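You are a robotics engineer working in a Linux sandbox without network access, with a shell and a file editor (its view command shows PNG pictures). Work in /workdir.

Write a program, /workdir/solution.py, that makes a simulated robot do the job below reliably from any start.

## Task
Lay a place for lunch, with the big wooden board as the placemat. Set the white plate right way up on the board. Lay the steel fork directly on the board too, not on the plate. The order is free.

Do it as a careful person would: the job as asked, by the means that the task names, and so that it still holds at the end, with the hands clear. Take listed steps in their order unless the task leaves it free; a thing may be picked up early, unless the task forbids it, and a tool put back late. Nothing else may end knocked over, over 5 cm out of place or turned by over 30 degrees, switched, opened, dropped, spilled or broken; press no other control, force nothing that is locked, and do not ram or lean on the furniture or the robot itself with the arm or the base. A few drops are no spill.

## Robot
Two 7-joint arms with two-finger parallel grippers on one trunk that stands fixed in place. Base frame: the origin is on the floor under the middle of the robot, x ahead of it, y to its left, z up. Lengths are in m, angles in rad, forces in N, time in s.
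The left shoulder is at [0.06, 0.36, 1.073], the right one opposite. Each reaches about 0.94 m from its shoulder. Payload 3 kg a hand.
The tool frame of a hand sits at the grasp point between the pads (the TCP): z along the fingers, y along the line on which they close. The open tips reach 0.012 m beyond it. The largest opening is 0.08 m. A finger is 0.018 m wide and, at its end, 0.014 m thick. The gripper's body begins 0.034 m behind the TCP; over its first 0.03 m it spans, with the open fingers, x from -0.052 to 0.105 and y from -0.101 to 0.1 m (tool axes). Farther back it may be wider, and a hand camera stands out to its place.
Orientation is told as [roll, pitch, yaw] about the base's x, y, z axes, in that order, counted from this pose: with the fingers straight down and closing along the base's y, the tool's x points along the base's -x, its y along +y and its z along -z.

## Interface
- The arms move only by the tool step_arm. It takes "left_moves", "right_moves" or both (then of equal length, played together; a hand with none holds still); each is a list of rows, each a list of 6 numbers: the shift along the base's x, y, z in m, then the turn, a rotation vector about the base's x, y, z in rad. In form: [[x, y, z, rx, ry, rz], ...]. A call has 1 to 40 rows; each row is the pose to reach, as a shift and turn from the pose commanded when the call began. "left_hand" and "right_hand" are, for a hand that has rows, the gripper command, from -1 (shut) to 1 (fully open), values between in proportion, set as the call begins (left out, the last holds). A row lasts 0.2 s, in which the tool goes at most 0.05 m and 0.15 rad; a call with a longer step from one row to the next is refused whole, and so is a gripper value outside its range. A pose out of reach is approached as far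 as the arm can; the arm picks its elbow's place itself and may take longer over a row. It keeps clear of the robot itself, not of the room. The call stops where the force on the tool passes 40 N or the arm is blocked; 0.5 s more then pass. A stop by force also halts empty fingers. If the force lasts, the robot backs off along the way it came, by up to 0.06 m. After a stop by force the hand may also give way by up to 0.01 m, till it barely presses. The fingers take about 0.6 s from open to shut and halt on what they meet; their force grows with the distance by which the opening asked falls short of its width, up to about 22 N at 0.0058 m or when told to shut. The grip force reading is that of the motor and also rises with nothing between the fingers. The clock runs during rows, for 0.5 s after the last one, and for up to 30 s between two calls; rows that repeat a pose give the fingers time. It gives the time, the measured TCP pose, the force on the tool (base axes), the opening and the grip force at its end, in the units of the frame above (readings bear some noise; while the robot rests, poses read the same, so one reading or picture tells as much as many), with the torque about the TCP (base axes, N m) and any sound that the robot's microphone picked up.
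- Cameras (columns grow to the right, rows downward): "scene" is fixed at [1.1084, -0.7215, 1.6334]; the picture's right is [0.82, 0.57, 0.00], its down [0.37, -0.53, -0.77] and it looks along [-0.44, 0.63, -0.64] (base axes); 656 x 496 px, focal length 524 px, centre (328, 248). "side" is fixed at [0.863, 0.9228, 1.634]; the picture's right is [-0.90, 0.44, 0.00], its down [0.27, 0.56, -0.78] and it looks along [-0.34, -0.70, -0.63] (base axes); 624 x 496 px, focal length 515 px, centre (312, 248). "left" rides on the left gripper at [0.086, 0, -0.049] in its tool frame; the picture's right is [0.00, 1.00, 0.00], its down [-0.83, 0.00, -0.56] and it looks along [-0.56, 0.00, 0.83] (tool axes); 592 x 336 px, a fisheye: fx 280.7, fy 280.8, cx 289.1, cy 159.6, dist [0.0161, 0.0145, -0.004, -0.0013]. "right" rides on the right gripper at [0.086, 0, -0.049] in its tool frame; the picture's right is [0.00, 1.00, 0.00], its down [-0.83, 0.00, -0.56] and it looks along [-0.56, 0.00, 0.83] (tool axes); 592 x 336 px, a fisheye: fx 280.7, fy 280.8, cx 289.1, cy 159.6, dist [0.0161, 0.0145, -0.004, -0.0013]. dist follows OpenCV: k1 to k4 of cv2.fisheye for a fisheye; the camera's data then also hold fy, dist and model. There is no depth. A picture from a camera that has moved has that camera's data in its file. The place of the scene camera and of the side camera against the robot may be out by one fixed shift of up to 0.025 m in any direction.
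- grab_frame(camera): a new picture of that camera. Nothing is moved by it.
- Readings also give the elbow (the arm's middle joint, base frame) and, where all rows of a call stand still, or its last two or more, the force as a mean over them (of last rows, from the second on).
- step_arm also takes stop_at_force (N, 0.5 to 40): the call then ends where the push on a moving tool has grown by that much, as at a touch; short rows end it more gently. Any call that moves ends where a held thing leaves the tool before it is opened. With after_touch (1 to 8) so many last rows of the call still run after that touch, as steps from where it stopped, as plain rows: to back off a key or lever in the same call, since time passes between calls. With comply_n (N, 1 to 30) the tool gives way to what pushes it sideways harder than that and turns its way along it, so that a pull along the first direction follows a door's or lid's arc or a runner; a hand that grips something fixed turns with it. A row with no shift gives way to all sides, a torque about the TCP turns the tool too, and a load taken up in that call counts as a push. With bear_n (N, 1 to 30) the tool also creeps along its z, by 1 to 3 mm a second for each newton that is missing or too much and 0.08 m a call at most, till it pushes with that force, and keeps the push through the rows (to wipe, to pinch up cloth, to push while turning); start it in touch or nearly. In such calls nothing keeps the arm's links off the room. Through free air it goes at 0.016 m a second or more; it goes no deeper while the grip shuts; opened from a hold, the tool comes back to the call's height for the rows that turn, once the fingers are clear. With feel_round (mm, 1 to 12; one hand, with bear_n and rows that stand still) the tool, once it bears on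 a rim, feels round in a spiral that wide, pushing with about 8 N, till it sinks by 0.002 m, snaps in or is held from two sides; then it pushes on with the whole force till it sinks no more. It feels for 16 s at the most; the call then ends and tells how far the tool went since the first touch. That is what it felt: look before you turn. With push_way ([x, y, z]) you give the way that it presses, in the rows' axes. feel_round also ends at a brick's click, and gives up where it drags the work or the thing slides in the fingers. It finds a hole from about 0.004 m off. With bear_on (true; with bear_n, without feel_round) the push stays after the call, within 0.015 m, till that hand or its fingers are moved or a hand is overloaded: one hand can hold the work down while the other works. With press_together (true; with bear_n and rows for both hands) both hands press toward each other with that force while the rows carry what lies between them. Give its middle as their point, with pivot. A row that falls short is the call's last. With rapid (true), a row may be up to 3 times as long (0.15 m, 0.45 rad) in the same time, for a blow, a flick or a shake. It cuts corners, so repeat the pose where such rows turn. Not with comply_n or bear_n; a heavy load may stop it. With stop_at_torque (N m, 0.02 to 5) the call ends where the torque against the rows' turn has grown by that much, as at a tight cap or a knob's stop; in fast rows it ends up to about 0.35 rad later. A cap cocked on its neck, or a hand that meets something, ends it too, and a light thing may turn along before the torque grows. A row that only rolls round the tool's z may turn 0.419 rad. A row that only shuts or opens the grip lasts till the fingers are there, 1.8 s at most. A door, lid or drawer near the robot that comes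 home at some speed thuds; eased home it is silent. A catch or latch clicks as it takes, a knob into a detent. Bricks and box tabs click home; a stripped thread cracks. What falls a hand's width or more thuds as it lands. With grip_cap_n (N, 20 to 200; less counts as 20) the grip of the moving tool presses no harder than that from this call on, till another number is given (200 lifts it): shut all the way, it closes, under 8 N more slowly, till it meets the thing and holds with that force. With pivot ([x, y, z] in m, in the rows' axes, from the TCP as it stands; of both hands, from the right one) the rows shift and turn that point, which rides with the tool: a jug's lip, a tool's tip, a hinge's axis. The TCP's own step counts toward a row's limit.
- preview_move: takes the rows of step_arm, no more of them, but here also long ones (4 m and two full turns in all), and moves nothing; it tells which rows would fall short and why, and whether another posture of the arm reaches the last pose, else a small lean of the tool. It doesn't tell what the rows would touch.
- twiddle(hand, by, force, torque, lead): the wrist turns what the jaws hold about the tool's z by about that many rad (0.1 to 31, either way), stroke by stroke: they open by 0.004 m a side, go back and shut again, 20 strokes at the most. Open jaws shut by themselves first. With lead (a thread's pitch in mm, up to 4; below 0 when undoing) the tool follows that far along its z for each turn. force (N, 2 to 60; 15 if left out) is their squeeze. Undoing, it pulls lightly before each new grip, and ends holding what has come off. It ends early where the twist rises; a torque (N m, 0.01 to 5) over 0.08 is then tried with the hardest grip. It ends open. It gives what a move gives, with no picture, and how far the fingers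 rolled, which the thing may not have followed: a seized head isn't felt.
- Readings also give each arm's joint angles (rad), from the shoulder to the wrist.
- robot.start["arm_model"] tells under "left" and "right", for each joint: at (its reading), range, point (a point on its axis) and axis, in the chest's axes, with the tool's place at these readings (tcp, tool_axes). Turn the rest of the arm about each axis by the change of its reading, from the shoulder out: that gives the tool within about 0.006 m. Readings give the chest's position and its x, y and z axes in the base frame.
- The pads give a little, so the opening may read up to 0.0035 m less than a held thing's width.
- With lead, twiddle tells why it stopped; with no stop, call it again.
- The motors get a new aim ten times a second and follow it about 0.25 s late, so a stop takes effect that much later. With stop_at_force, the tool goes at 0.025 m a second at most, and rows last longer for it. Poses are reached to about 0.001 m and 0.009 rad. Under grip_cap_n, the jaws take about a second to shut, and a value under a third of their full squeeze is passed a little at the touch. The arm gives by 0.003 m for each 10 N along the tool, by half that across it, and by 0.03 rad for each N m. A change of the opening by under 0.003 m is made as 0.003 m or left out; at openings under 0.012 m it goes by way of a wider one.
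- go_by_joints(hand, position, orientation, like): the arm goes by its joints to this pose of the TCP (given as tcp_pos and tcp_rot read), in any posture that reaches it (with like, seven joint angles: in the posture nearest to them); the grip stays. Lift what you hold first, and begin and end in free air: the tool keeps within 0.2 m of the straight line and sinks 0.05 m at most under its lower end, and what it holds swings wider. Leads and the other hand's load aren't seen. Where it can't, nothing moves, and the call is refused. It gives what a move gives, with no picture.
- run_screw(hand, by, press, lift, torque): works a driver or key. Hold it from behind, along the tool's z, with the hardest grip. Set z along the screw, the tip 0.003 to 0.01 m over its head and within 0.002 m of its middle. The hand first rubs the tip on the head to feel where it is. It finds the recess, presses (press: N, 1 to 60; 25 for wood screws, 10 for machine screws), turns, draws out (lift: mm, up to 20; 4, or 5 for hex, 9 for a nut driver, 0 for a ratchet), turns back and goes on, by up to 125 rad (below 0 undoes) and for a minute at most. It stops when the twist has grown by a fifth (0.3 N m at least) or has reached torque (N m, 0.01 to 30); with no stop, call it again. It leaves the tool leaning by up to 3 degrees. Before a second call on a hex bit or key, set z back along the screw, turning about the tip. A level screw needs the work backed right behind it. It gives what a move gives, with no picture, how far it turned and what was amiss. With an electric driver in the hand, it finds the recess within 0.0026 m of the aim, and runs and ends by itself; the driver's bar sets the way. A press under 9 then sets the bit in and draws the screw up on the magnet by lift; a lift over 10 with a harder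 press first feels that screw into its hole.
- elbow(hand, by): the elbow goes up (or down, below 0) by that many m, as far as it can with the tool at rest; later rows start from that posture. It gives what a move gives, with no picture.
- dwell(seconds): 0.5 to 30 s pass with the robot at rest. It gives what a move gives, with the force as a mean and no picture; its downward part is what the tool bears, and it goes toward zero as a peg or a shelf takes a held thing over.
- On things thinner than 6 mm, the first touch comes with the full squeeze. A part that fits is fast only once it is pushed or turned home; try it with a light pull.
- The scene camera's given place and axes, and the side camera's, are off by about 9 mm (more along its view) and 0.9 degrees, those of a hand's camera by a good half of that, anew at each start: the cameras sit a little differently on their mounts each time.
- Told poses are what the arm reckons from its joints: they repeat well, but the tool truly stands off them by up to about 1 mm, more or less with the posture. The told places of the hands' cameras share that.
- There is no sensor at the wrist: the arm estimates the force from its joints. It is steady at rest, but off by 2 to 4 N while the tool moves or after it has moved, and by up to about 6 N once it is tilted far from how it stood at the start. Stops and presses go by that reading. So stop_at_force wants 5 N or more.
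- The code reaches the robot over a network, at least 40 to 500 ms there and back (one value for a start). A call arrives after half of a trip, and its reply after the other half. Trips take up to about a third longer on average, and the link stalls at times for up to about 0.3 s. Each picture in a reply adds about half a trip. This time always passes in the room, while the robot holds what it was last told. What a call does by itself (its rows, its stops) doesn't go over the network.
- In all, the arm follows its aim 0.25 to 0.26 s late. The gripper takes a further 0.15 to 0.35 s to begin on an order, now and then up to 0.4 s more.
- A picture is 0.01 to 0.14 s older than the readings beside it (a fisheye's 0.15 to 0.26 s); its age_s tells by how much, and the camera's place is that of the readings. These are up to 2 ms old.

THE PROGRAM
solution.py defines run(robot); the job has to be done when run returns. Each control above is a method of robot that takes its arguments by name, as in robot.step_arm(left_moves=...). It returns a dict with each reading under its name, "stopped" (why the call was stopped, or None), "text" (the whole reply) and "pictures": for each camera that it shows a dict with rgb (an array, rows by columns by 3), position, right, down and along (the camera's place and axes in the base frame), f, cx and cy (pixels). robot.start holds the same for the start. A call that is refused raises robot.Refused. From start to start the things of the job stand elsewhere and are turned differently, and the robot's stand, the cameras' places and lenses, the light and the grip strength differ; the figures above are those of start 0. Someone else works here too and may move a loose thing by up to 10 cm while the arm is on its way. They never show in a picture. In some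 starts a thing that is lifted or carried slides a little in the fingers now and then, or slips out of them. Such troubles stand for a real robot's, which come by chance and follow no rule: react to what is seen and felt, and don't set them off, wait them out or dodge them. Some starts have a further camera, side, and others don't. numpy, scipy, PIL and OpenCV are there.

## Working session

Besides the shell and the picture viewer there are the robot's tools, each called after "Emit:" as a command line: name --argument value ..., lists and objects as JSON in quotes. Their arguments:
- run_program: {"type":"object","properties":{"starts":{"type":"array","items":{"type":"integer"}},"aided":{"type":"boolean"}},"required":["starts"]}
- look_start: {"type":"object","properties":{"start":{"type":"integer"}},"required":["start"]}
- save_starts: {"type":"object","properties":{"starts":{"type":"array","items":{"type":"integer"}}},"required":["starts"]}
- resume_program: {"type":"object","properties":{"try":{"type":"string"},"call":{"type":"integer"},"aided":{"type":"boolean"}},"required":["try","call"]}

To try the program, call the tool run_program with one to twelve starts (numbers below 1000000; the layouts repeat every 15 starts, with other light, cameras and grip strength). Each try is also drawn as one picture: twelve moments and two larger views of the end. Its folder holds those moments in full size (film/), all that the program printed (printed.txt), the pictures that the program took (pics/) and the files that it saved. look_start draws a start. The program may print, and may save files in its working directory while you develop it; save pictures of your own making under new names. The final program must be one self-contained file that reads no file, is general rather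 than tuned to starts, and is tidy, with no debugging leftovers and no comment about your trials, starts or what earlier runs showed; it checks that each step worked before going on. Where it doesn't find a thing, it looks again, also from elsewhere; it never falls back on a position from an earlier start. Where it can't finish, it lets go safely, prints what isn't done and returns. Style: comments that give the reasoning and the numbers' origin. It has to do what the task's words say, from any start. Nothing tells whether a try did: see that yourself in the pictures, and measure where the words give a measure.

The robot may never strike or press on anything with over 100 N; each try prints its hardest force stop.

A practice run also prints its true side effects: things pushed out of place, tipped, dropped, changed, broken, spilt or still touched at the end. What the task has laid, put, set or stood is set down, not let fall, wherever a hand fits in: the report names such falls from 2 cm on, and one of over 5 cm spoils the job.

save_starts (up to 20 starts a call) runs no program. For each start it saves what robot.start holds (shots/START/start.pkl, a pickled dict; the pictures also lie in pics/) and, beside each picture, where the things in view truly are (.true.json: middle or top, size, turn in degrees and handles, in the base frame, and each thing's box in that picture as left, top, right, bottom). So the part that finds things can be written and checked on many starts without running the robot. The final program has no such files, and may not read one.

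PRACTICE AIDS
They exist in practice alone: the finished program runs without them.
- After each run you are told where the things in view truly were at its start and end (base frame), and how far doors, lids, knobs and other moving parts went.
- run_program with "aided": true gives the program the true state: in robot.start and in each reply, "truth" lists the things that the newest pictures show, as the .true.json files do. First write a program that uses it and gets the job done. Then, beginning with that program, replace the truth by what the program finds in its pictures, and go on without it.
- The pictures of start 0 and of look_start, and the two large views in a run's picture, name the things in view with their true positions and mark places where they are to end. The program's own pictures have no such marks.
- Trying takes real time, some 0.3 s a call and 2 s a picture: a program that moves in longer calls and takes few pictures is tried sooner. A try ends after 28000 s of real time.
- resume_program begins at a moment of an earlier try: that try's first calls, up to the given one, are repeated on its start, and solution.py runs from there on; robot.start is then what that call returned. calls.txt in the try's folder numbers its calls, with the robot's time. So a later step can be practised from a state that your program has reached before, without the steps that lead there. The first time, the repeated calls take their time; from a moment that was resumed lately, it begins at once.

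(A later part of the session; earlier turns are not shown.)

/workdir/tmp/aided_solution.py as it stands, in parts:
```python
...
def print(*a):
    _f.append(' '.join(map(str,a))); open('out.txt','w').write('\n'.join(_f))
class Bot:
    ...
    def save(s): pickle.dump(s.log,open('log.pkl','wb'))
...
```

```bash
cd /workdir; sed -n 870,1200p solution.py
```

```text
                if self.check() and self.laid:
                    return True
                self.laid = self.pick() and self.place()
                self.let_go()
                self.arm.rise(self.counter.z + self.clear_height)
            return self.check()
        except (Trouble, self.arm.robot.Refused) as trouble:
            print(f"Trouble: {trouble}")
            self.let_go()
            return False


class PlateErrand(Errand):
    name, spot = "plate", staticmethod(spot_plate)
    clear_height = 0.22  # the hand lies on its side and has to turn upright over the bowl
    # The lip rises at 28 degrees; fingers at that slope lie flat on it and keep the plate level.
    SLOPE, OPENING = np.radians(28), 0.04
    # With the fingers nearly level, the wrist has room to work only when rolled aside like this.
    POSTURE = [0.0, 0.0, 0.2, 2.3, -1.75, 0.45, 0.45]
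    # The corners of the open fingertips, and the front of the gripper's body, in the tool's axes.
    HAND = np.vstack([finger_tips(OPENING), *itertools.product(
        np.linspace(*BODY_X, 4), np.linspace(-BODY_Y, BODY_Y, 21), [BODY_Z])])

    def inspect(self, guess):
        """Look down at the plate from close by; tell whether it was found there. One that has slid
        off the bowl leans on it by 0.3 to 0.6, and shows its face only from the board's side."""
        arm, board = self.arm_for(guess), self.counter.board
        self.counter.take_turn(arm)
        views = [arm.look_at(guess.middle, 0.26, -arm.side * 1.2)]
        rings = [spot_plate(views[0], board)]
        if rings[0].score < 0.6:
            views.append(arm.look_at(guess.middle, 0.26, arm.side * 1.2))
            rings = [spot_plate(views[1], board, (arm.side * lean, 0)) for lean in (0.0, 0.35, 0.7)]
        fits = [measure_plate(views, ring) for ring in rings if ring.score > 0.25]
        # The bowl's smaller ring passes for a plate that is sunk into the counter.
        plate = max((fit for fit in fits if fit.middle[2] > board.counter_z + PLATE_HEIGHT / 2),
                    key=lambda fit: fit.score, default=None)
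        if plate is None or plate.score < 0.75:
            return False
        self.seen, self.arm = plate, arm
        return True

    def in_place(self):
        """Level, its rim at the height of an upright plate's, and all of it over the board."""
        plate, board = self.seen, self.counter.board
        return (board.inset(plate.middle) > PLATE_RADIUS - 0.005 and np.linalg.norm(plate.lean) < 0.09
                and abs(plate.middle[2] - PLATE_HEIGHT - board.middle[2]) < 0.008)

    def rim_grip(self, plate, yaw):
        """The tool's pose for pinching the rim from heading `yaw`. It goes in by 11 mm, so that the tips
        stay within the 25 mm by which the plate overhangs a bowl. The camera is on the outer side."""
        lean = (self.SLOPE - np.pi / 2) * heading(yaw + np.pi / 2)
        level = hand_axes(yaw - self.arm.side * np.pi / 2, lean)
        rim = -PLATE_RADIUS * heading(yaw) - 0.001 * UP
        return plate.middle + plate.axes @ (rim + 0.011 * level[:, 2]), plate.axes @ level

    def shortfall(self, yaw):
        """How far the plate has to come forward before the hand has room for this grip."""
        grip, axes = self.rim_grip(self.seen, yaw)
        return next(distance for distance in itertools.count(0.0, 0.003)
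                    if self.counter.has_room(grip + self.HAND @ axes.T - distance * heading(0)))

    def draw_forward(self, distance):
        """A plate that lies flat leaves the lower finger no room, unless it overhangs an edge. The
        hand turns its wide sides to the front and the back, away from what stands beside the plate.
        It presses on the low side of a leaning one, which else would wedge its support away."""
        low_side = np.clip(-0.15 * self.seen.lean[0], -0.045, 0.045)
        well = self.seen.middle + self.seen.axes @ [-0.02, low_side, -PLATE_DEPTH]
        shift = -(distance + 0.008) * heading(0)
        self.arm.draw(well, self.arm.side * np.pi / 2, shift)
        self.seen = Plate(self.seen.middle + shift, score=1.0)

    def pick(self):
        arm, views = self.arm, self.arm.views[-1:]
        # Pointing a little outwards of the arm's line keeps the wrist from lining up with the forearm.
        x, y = self.seen.middle[:2] * [1, arm.side] - SHOULDER
        yaw = arm.side * np.clip(np.arctan2(y, x) + 0.3, 0.0, 0.5)
        # On a leaning plate, the grip goes round towards the raised side as far as it has to.
        yaw = min(yaw - self.seen.lean[0] * np.array([0.0, 0.75, 1.25, 1.75]), key=self.shortfall)
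        if self.shortfall(yaw) > 0:
            self.draw_forward(self.shortfall(yaw))
            return False
        grip, axes = self.rim_grip(self.seen, yaw)
        # A swing may sink by 0.05, and the gripper's body hangs 0.07 under the TCP.
        arm.swing(grip - 0.07 * axes[:, 2] + 0.15 * UP, axes, self.POSTURE)
        # Two looks on the way down sharpen the estimate, and show that the plate is still there.
        for height in (0.11, 0.055):
            arm.move(grip - 0.045 * axes[:, 2] + height * UP, axes, opening=self.OPENING)
            views.append(arm.look())
            self.counter.refine(arm)
            self.seen = fit_plate(views, self.seen)
            if min(self.seen.score, fit_plate(views[-1:], self.seen).score) < 0.7:
                return False
        grip, axes = self.rim_grip(self.seen, yaw)
        before = grip - 0.045 * axes[:, 2]
        if arm.move(before, axes, 0.015, stop_at_force=10) and arm.move(grip, axes, 0.01, stop_at_force=8):
            arm.grip(0.0)
            # Anything wider than twice the rim is not the rim lying flat between the pads.
            if arm.holds and arm.opening < 0.008:
                return True
            arm.grip(self.OPENING)
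        arm.move(before, axes, 0.015)
        return False

    def place(self):
        """The gripper's body hangs lower than the plate, so it has to stay before the board: the
        rim comes 14 mm inside the front edge, and 0.03 off the middle to leave the fork more room."""
        arm, board = self.arm, self.counter.board
        middle = (board.middle + (PLATE_RADIUS + 0.014 - BOARD_DEPTH / 2) * board.back
                  + arm.side * 0.03 * board.left + PLATE_HEIGHT * UP)
        goal, axes = self.rim_grip(Plate(middle), board.yaw)
        # The plate sags by up to 0.03 at its far side. It stays high till it is off the bowl, 0.19 on.
        lifted = np.r_[arm.position[:2], max(arm.position[2], goal[2]) + 0.06]
        across = (goal - lifted) * [1, 1, 0]
        clear = lifted + across * 0.19 / max(np.linalg.norm(across), 0.19)
        for position, way, step in ((lifted, arm.axes, 0.009), (clear, axes, 0.02),
                                    (goal + 0.06 * UP, axes, 0.02), (goal + 0.033 * UP, axes, 0.012)):
            if not (arm.move(position, way, step) and arm.holds):
                under = arm.position + PLATE_RADIUS * board.back
                self.seen = Plate([*under[:2], board.ground(under) + PLATE_HEIGHT], score=1.0)
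                return False
        # The lower fingertip touches first, 11 mm before a level plate would; its far side has sagged
        # onto the board by then.
        landed = arm.touch_down(goal[2] + 0.011) and arm.holds
        self.release()
        self.seen = Plate(middle, score=1.0)
        return landed

    def release(self):
        """Open by 12 mm while moving half as far, so that the lower finger stays put; then back out."""
        arm = self.arm
        arm.move(arm.position + 0.006 * arm.side * arm.axes[:, 1], step=0.002, opening=0.016)
        arm.grip(0.016)
        arm.move(arm.position - 0.06 * unit(arm.axes[:, 2] * [1, 1, 0]), step=0.008)


class ForkErrand(Errand):
    name, spot = "fork", staticmethod(spot_fork)
    clear_height = 0.13  # over the timer and the bowl
    BALANCE = -0.027  # where the handle is arched, near the centre of mass
    # Where along the fork it may be gripped, and with what opening: narrow ones fit beside a step.
    HOLDS = [*itertools.product((BALANCE, -0.008, -0.045, 0.012, -0.07), (0.036, 0.022)), (0.068, 0.044)]

    def __init__(self, counter, plate):
        super().__init__(counter)
        self.plate, self.held_at, self.misses = plate, None, 0

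    def from_plate(self, points):
        return np.linalg.norm((points - self.plate.seen.middle)[..., :2], axis=-1) - PLATE_RADIUS

    def find(self):
        """A fork that fell may lie on its side or against the board's edge, where its outline doesn't
        fit. It still shows as a streak that the survey's pictures lack, and is nudged flat."""
        counter = self.counter
        for _ in range(4):
            if self.seen.score > 0.25 and self.inspect(self.seen):
                return
            counter.take_turn(self.arm)
            views = [counter.look_out(self.arm, lookout) for lookout in LOOKOUTS[:3]]
            points = ground_grid(self.seen.middle, counter.board)
            open_ground = (points[..., 0] > counter.front + 0.02) & (self.from_plate(points) > 0.015)
            streak = spot_new_streak(self.arm.views[:3], views, points, open_ground)
            if streak.score < 0.2:
                break
            if self.inspect(streak):
                return
            self.nudge(streak)
        super().find()

    def nudge(self, fork):
        """Slide it towards open ground, on the board or beside it. It also goes sideways and a
        little back, since a fork that stands on its side tips over one way only."""
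        arm, board = self.arm, self.counter.board
        aside = BOARD_LENGTH / 2 + (-0.08 if board.inset(fork.middle) > 0.02 else 0.1)
        open_ground = board.middle + 0.03 * board.back + arm.side * aside * board.left
        way = unit((open_ground - fork.middle) * [1, 1, 0])
        across = heading(fork.yaw + np.pi / 2)
        across = across * np.sign(way @ across)
        shifts = 0.03 * (way + across), -0.012 * across
        arm.draw(fork.at(0, 0, FORK_HIGH[3]), fork.yaw + np.pi / 2, *shifts)
        self.seen, self.misses = Fork(fork.middle + sum(shifts), fork.yaw, 1.0), 0

    def inspect(self, guess):
        """Look along the fork from close by, following it if it isn't where it was expected."""
        arm = self.arm_for(guess)
        for _ in range(2):
            self.counter.take_turn(arm)
            fork = spot_fork(arm.look_at(guess.middle, 0.23, guess.yaw), self.counter.board)
            if fork.score > 0.4:
                self.seen, self.arm = fork, arm
                return True
            if fork.score < 0.25 or np.linalg.norm(fork.middle - guess.middle) > 0.15:
                break
            guess = fork
        return False

    def in_place(self):
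        """All of it on the board, and clear of the plate."""
        line = self.seen.at(FORK_ALONG)
        return all(np.minimum(self.counter.board.inset(line), self.from_plate(line)) > FORK_HALF + 0.004)

    def free_holds(self):
        """The holds that leave both fingers room, by 2 mm all round, to come down to the fork."""
        fork, ground = self.seen, self.counter.board.ground
        for along, opening in self.HOLDS:
            x, y, _ = finger_tips(opening).T
            tips = fork.at(along + x + 0.002 * np.sign(x), y + 0.002 * np.sign(y))
            if ground(tips).max() < ground(fork.at(along)) + 0.002 and self.from_plate(tips).min() > 0:
                yield along, opening

    def grips(self):
        """Ways to grip the fork as (along it, opening, the tool's axes) that keep the gripper's body
        over the timer. Upright ones near the balance come first."""
        arm, fork, grips = self.arm, self.seen, []
        timer = spot_timer(arm.views, fork.middle, self.counter.z)
        for (along, opening), flip, roll, pitch in itertools.product(
                self.free_holds(), (0, np.pi), (0, -0.11, 0.11, -0.2, 0.2), (0, -0.25, 0.25, -0.45, 0.45)):
            twist = arm.unwrap(fork.yaw + flip)
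            axes = hand_axes(twist, roll * heading(fork.yaw) + pitch * heading(fork.yaw + np.pi / 2))
            x, y, z = ((timer - fork.at(along, 0, FINGER_TIP + 0.002)) @ axes).T
            under_body = (x > BODY_X[0] - 0.004) & (x < BODY_X[1] + 0.004) & (np.abs(y) < BODY_Y + 0.004)
            if np.all(z[under_body] > BODY_Z + 0.002) and np.isclose(twist, arm.nearest_twist(twist)):
                # Rolled fingers end higher, so they count the more, the farther from the arch's top.
                cost = (20 * abs(along - self.BALANCE) + 20 * abs(opening - 0.036) + 0.1 * flip
                        + 2 * abs(pitch) + abs(roll) * (6 + 150 * abs(along + 0.008)))
                grips.append((cost, along, opening, axes))
        return [grip[1:] for grip in sorted(grips, key=lambda grip: grip[0])]

    def reachable_grip(self):
        """The best of the first sixty grips that the arm can come down to, or None."""
        for along, opening, axes in self.grips()[:60]:
            if all(self.arm.reaches(self.seen.at(along, 0, height), axes) for height in (0.06, FINGER_TIP)):
                return along, opening, axes
        return None

    def still_there(self):
        """Whether a look from over the fork shows it where it should be; if so, measure it anew."""
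        fork = fit_fork(self.arm.look(), self.seen, 9, 0.06, whole=False)
        if fork.score > 0.35:
            self.seen = fork
        return fork.score > 0.35

    def pick(self):
        arm, board = self.arm, self.counter.board
        self.counter.refine(arm)
        grip = self.reachable_grip() if self.misses < 3 else None
        if grip is None:
            # It lies too far off, too close beside something, or so that the grip keeps missing it.
            self.nudge(self.seen)
            return False
        along, opening, axes = grip
        self.misses += 1
        # Across the board's edge, it is the level of the part to be gripped that counts.
        self.seen.middle[2] = board.ground(self.seen.at(along))
        arm.move(self.seen.at(along, 0, 0.11), axes, opening=opening)
        arm.move(self.seen.at(along, 0, 0.05), axes)
        if not self.still_there():
            return False
        spot = self.seen.at(along)
        tips = finger_tips(opening) @ axes.T
        # The middle between the tips is aimed at the fork, and their lowest corner will touch.
        tcp = spot - tips.mean(0)
        tcp[2] = board.ground(spot) - tips[:, 2].min()
        arm.move(tcp + 0.02 * UP, axes, 0.012)
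        if not arm.touch_down(tcp[2]):
            return False
        # Backing off keeps the tips from scraping; rolled fingers rise by themselves as they shut.
        arm.move(arm.position + (0.0003 if abs(axes[2, 1]) > 0.05 else 0.0013) * UP)
        if not self.still_there() or abs((self.seen.at(along) - spot) @ axes[:, 1]) > opening / 2 - 0.005:
            return False
        arm.grip(0.0)
        if not arm.holds:
            arm.grip(opening)
            return False
        self.held_at, self.misses = along, 0
        return True

    def place(self):
        """It goes midway between the plate and the board's end, its tines away from the diner."""
        arm, board = self.arm, self.counter.board
        plate_aside = arm.side * board.local(self.plate.seen.middle)[1] if self.plate.in_place() else 0.0
        aside = (plate_aside + PLATE_RADIUS + BOARD_LENGTH / 2) / 2
        goal = Fork(board.middle + arm.side * aside * board.left, board.yaw, 1.0)
        # The hand keeps its pitch against the fork, so that the fork comes down level, but not its roll.
        turned = turn((goal.yaw - self.seen.yaw) * UP)
        axes = turned @ arm.axes
        axes = turn(np.cross(axes[:, 1], unit(axes[:, 1] * [1, 1, 0]))) @ axes
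        height = arm.position[2] - board.ground(self.seen.at(self.held_at))
        tcp = goal.at(self.held_at) + turned @ (arm.position - self.seen.at(self.held_at))
        tcp[2] = board.middle[2] + height
        # Lifted just over the timer, it is turned on the way to a point that has counter all round it.
        lifted = np.r_[arm.position[:2], self.counter.z + height + TIMER_HEIGHT + 0.008]
        halfway = (lifted + tcp) / 2
        halfway = np.r_[(halfway - min(board.local(halfway)[0], 0) * board.back)[:2], lifted[2]]
        for position, way, step in ((lifted, arm.axes, 0.013), (halfway, axes, 0.03),
                                    (tcp + 0.035 * UP, axes, 0.03), (tcp + 0.015 * UP, axes, 0.01)):
            if not (arm.move(position, way, step) and arm.holds):
                yaw = np.arctan2(arm.axes[1, 1], arm.axes[0, 1]) - np.pi / 2
                self.seen = Fork([*arm.position[:2], board.ground(arm.position)], yaw, 1.0)
                return False
        landed = arm.touch_down(tcp[2]) and arm.holds
        self.release()
        self.seen = goal
        return landed

    def release(self):
        """Opening by 18 mm only keeps the fingers off the plate."""
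        opening = self.arm.opening + 0.018
        self.arm.move(self.arm.position + 0.002 * UP, opening=opening)
        self.arm.grip(opening)


def run(robot):
    counter = Counter(robot)
    done = {"plate": False, "fork": False}
    try:
        counter.survey()
    except (Trouble, robot.Refused) as trouble:
        print(f"Trouble: {trouble}")
    else:
        # The plate goes first, as its hand needs more room. The second round only looks, unless
        # something has been disturbed meanwhile.
        plate = PlateErrand(counter)
        for errand in (plate, ForkErrand(counter, plate)) * 2:
            done[errand.name] = errand.see_to()
    for arm in counter.arms:
        counter.park(arm)
    for name, laid in done.items():
        print(f"The {name} lies on the board." if laid else f"Not done: the {name} is not laid on the board.")
```

```bash
cd /workdir; ls runs/027_start283/pics | tr '\n' ' '; echo; ls runs/027_start283/film; cat > tmp/sheet.py <<'E'
import sys,glob,os
from PIL import Image, ImageDraw
run=sys.argv[1]; first=int(sys.argv[2])
fs=sorted(f for f in glob.glob(run+'/pics/*.png')+glob.glob(run+'/pics/*.jpg') if ('left' in f or 'right' in f))
fs=fs[first:]
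W,H=444,252
cols=4
rows=(len(fs)+cols-1)//cols
im=Image.new('RGB',(W*cols,H*rows))
for k,f in enumerate(fs):
    p=Image.open(f).convert('RGB').resize((W,H))
    ImageDraw.Draw(p).text((4,4),os.path.basename(f),fill=(255,0,0))
    im.paste(p,((k%cols)*W,(k//cols)*H))
im.save(sys.argv[3])
print(len(fs))
E
for s in 283 292 287 289 294 291 293; do python3 tmp/sheet.py runs/027_start$s 8 tmp/sheet_$s.png; done
```

```text
000_left.json 000_left.png 000_right.json 000_right.png 000_scene.json 000_scene.png 000_side.json 000_side.png 004_left.json 004_left.png 009_left.json 009_left.png 015_left.json 015_left.png 021_right.json 021_right.png 026_right.json 026_right.png 032_right.json 032_right.png 047_left.json 047_left.png 052_left.json 052_left.png 056_left.json 056_left.png 078_left.json 078_left.png 084_right.json 084_right.png 091_right.json 091_right.png 097_right.json 097_right.png 107_right.json 107_right.png 115_right.json 115_right.png 121_right.json 121_right.png 132_right.json 132_right.png 139_right.json 139_right.png 145_right.json 145_right.png 161_right.json 161_right.png 168_left.json 168_left.png 174_right.json 174_right.png 
00_0s.png
01_21s.png
02_36s.png
03_59s.png
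04_76s.png
05_90s.png
06_110s.png
07_126s.png
08_150s.png
09_179s.png
10_200s.png
11_234s.png
16
19
13
12
12
12
10
```

View /workdir/tmp/sheet_283.png

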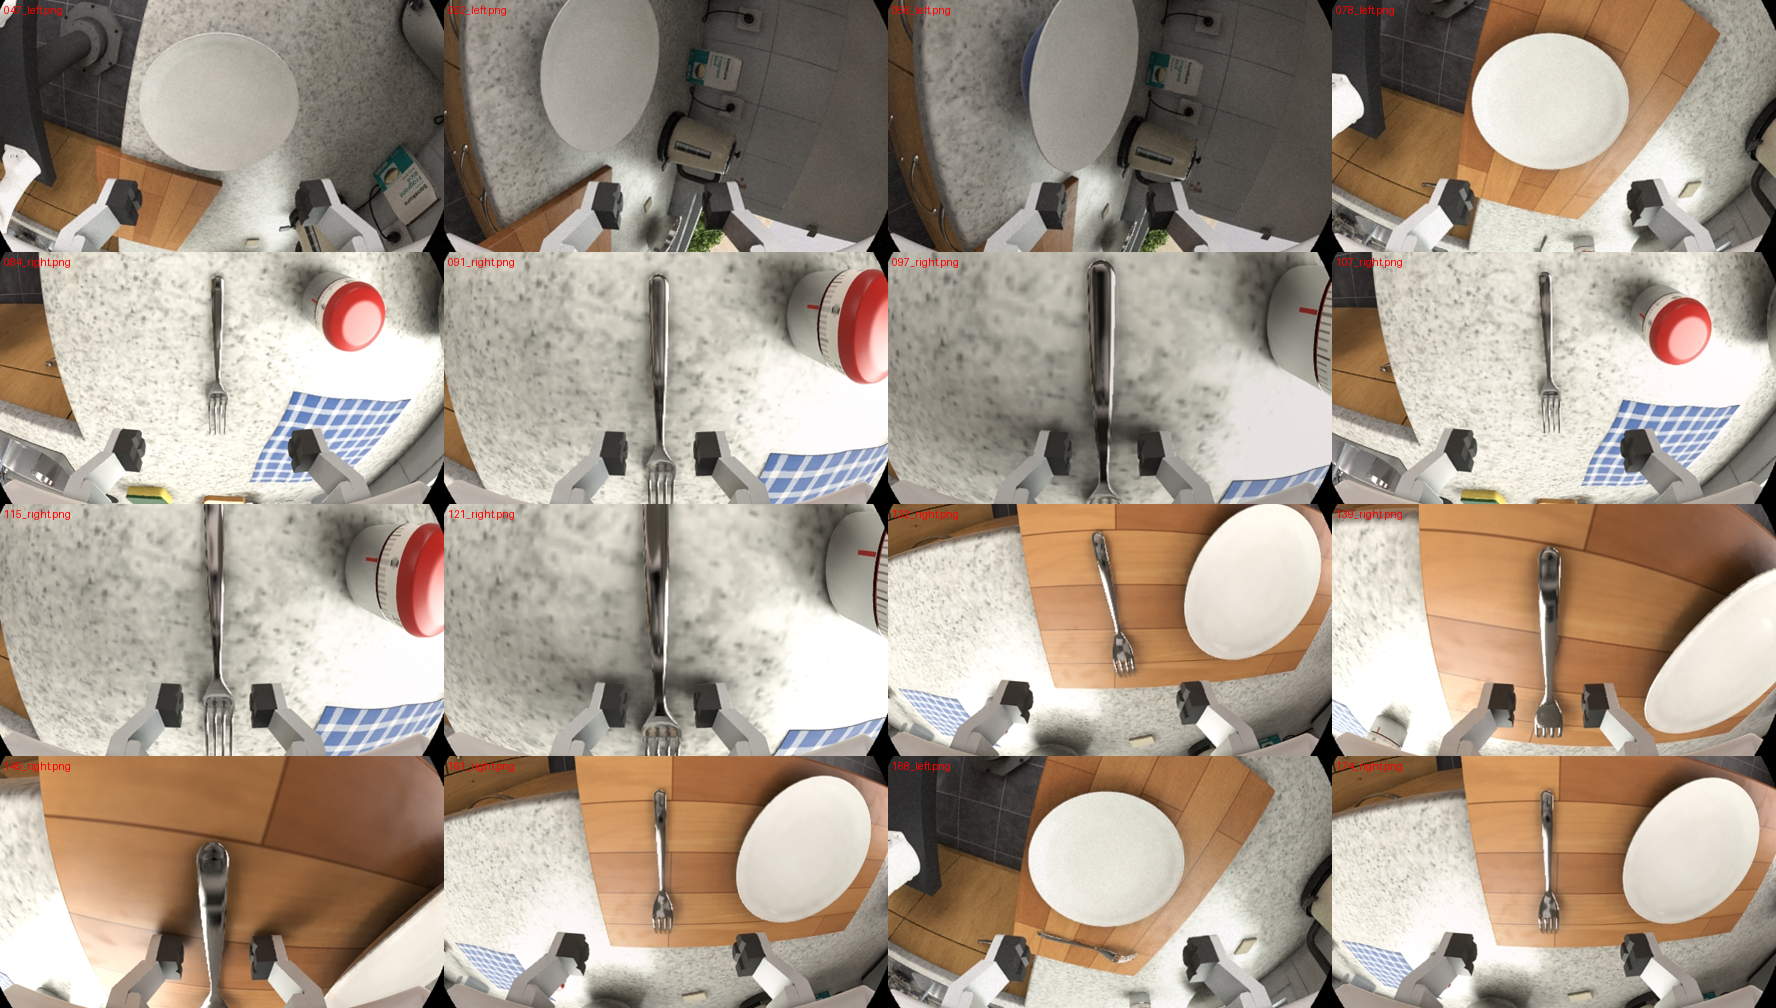

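View /workdir/tmp/sheet_292.png

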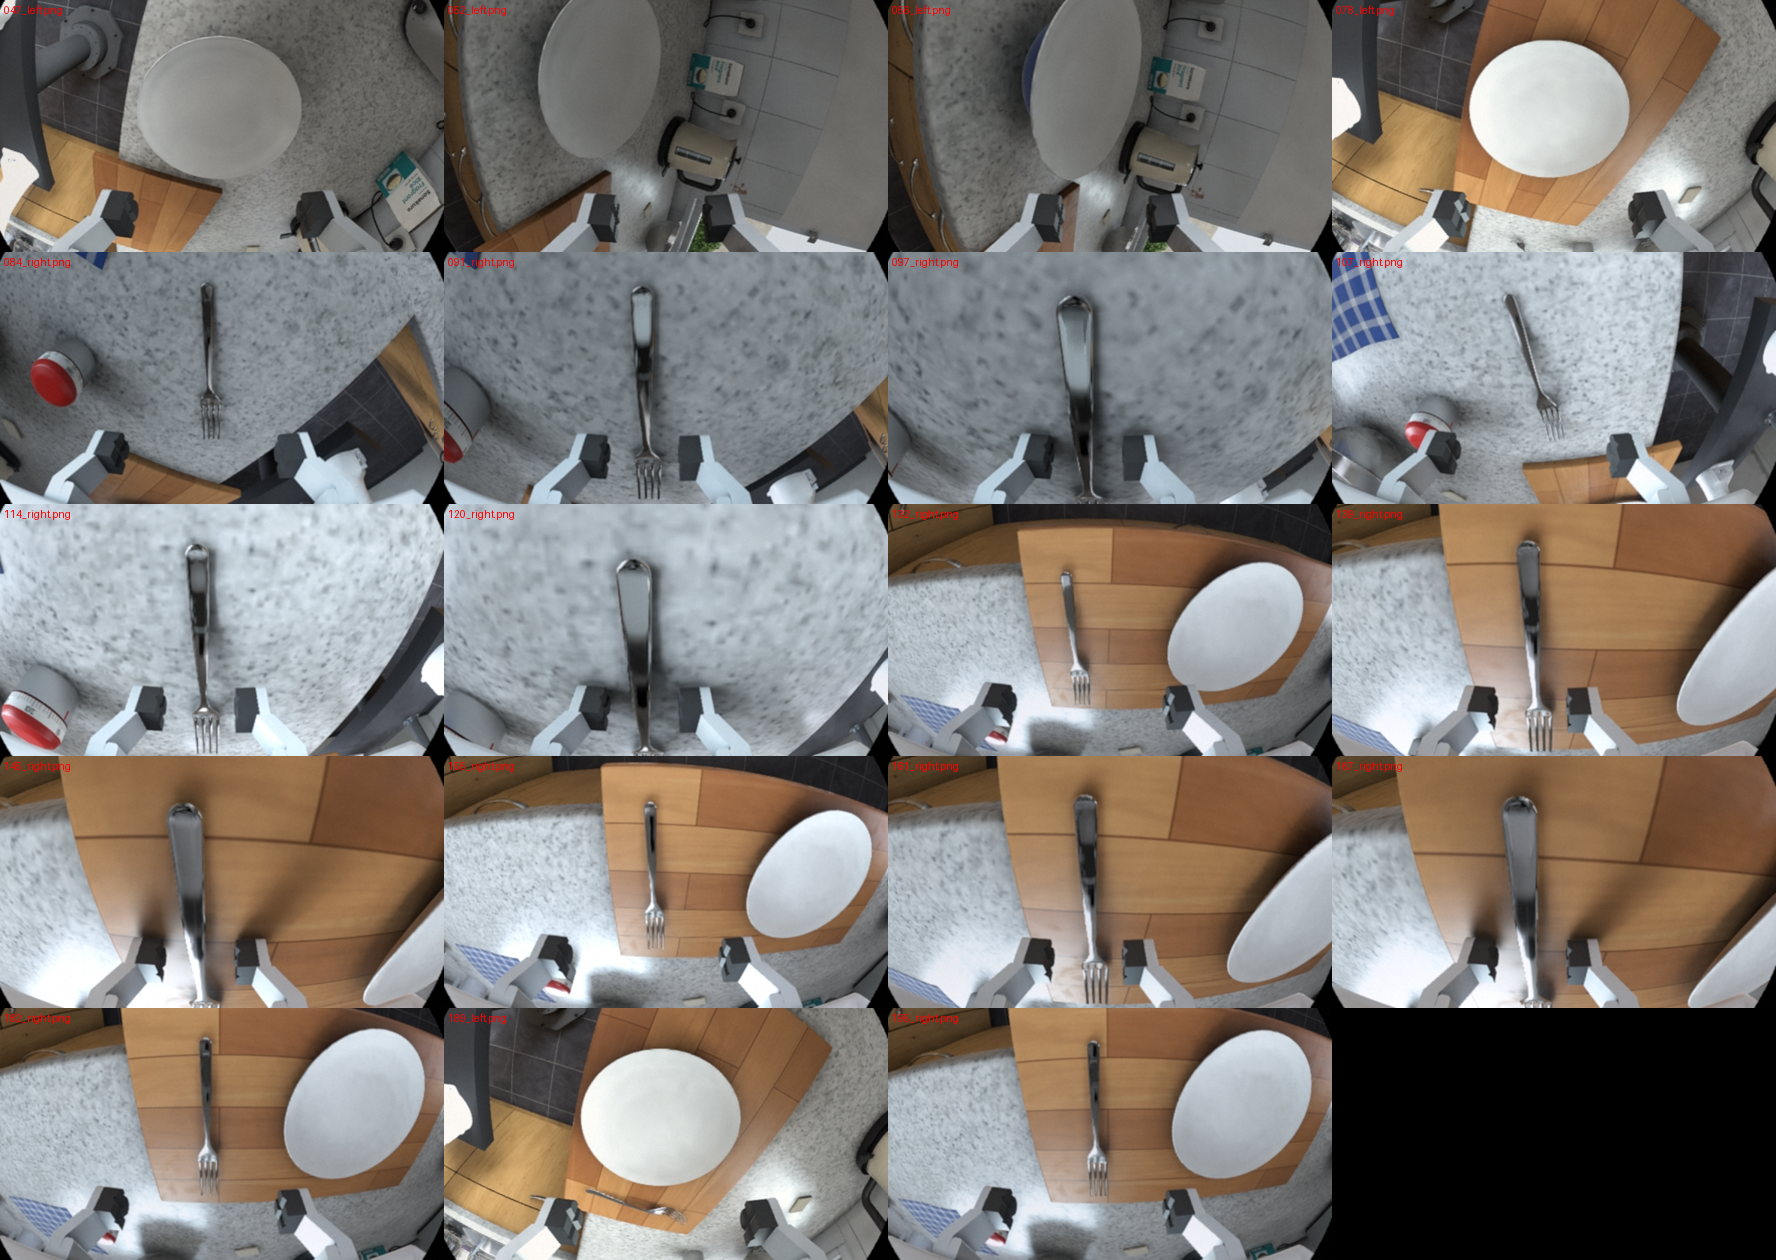

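```bash
cd /workdir; python3 - <<'E'
from PIL import Image
for name,ss in (('a',(287,289)),('b',(294,291)),('c',(293,))):
    ims=[Image.open(f'tmp/sheet_{s}.png') for s in ss]
    im=Image.new('RGB',(ims[0].width,sum(i.height+20 for i in ims)))
    y=0
    for i in ims:
        im.paste(i,(0,y)); y+=i.height+20
    im=im.resize((im.width*3//4,im.height*3//4))
    im.save(f'tmp/sheet_{name}.png')
E
```

```text
(no output)
```

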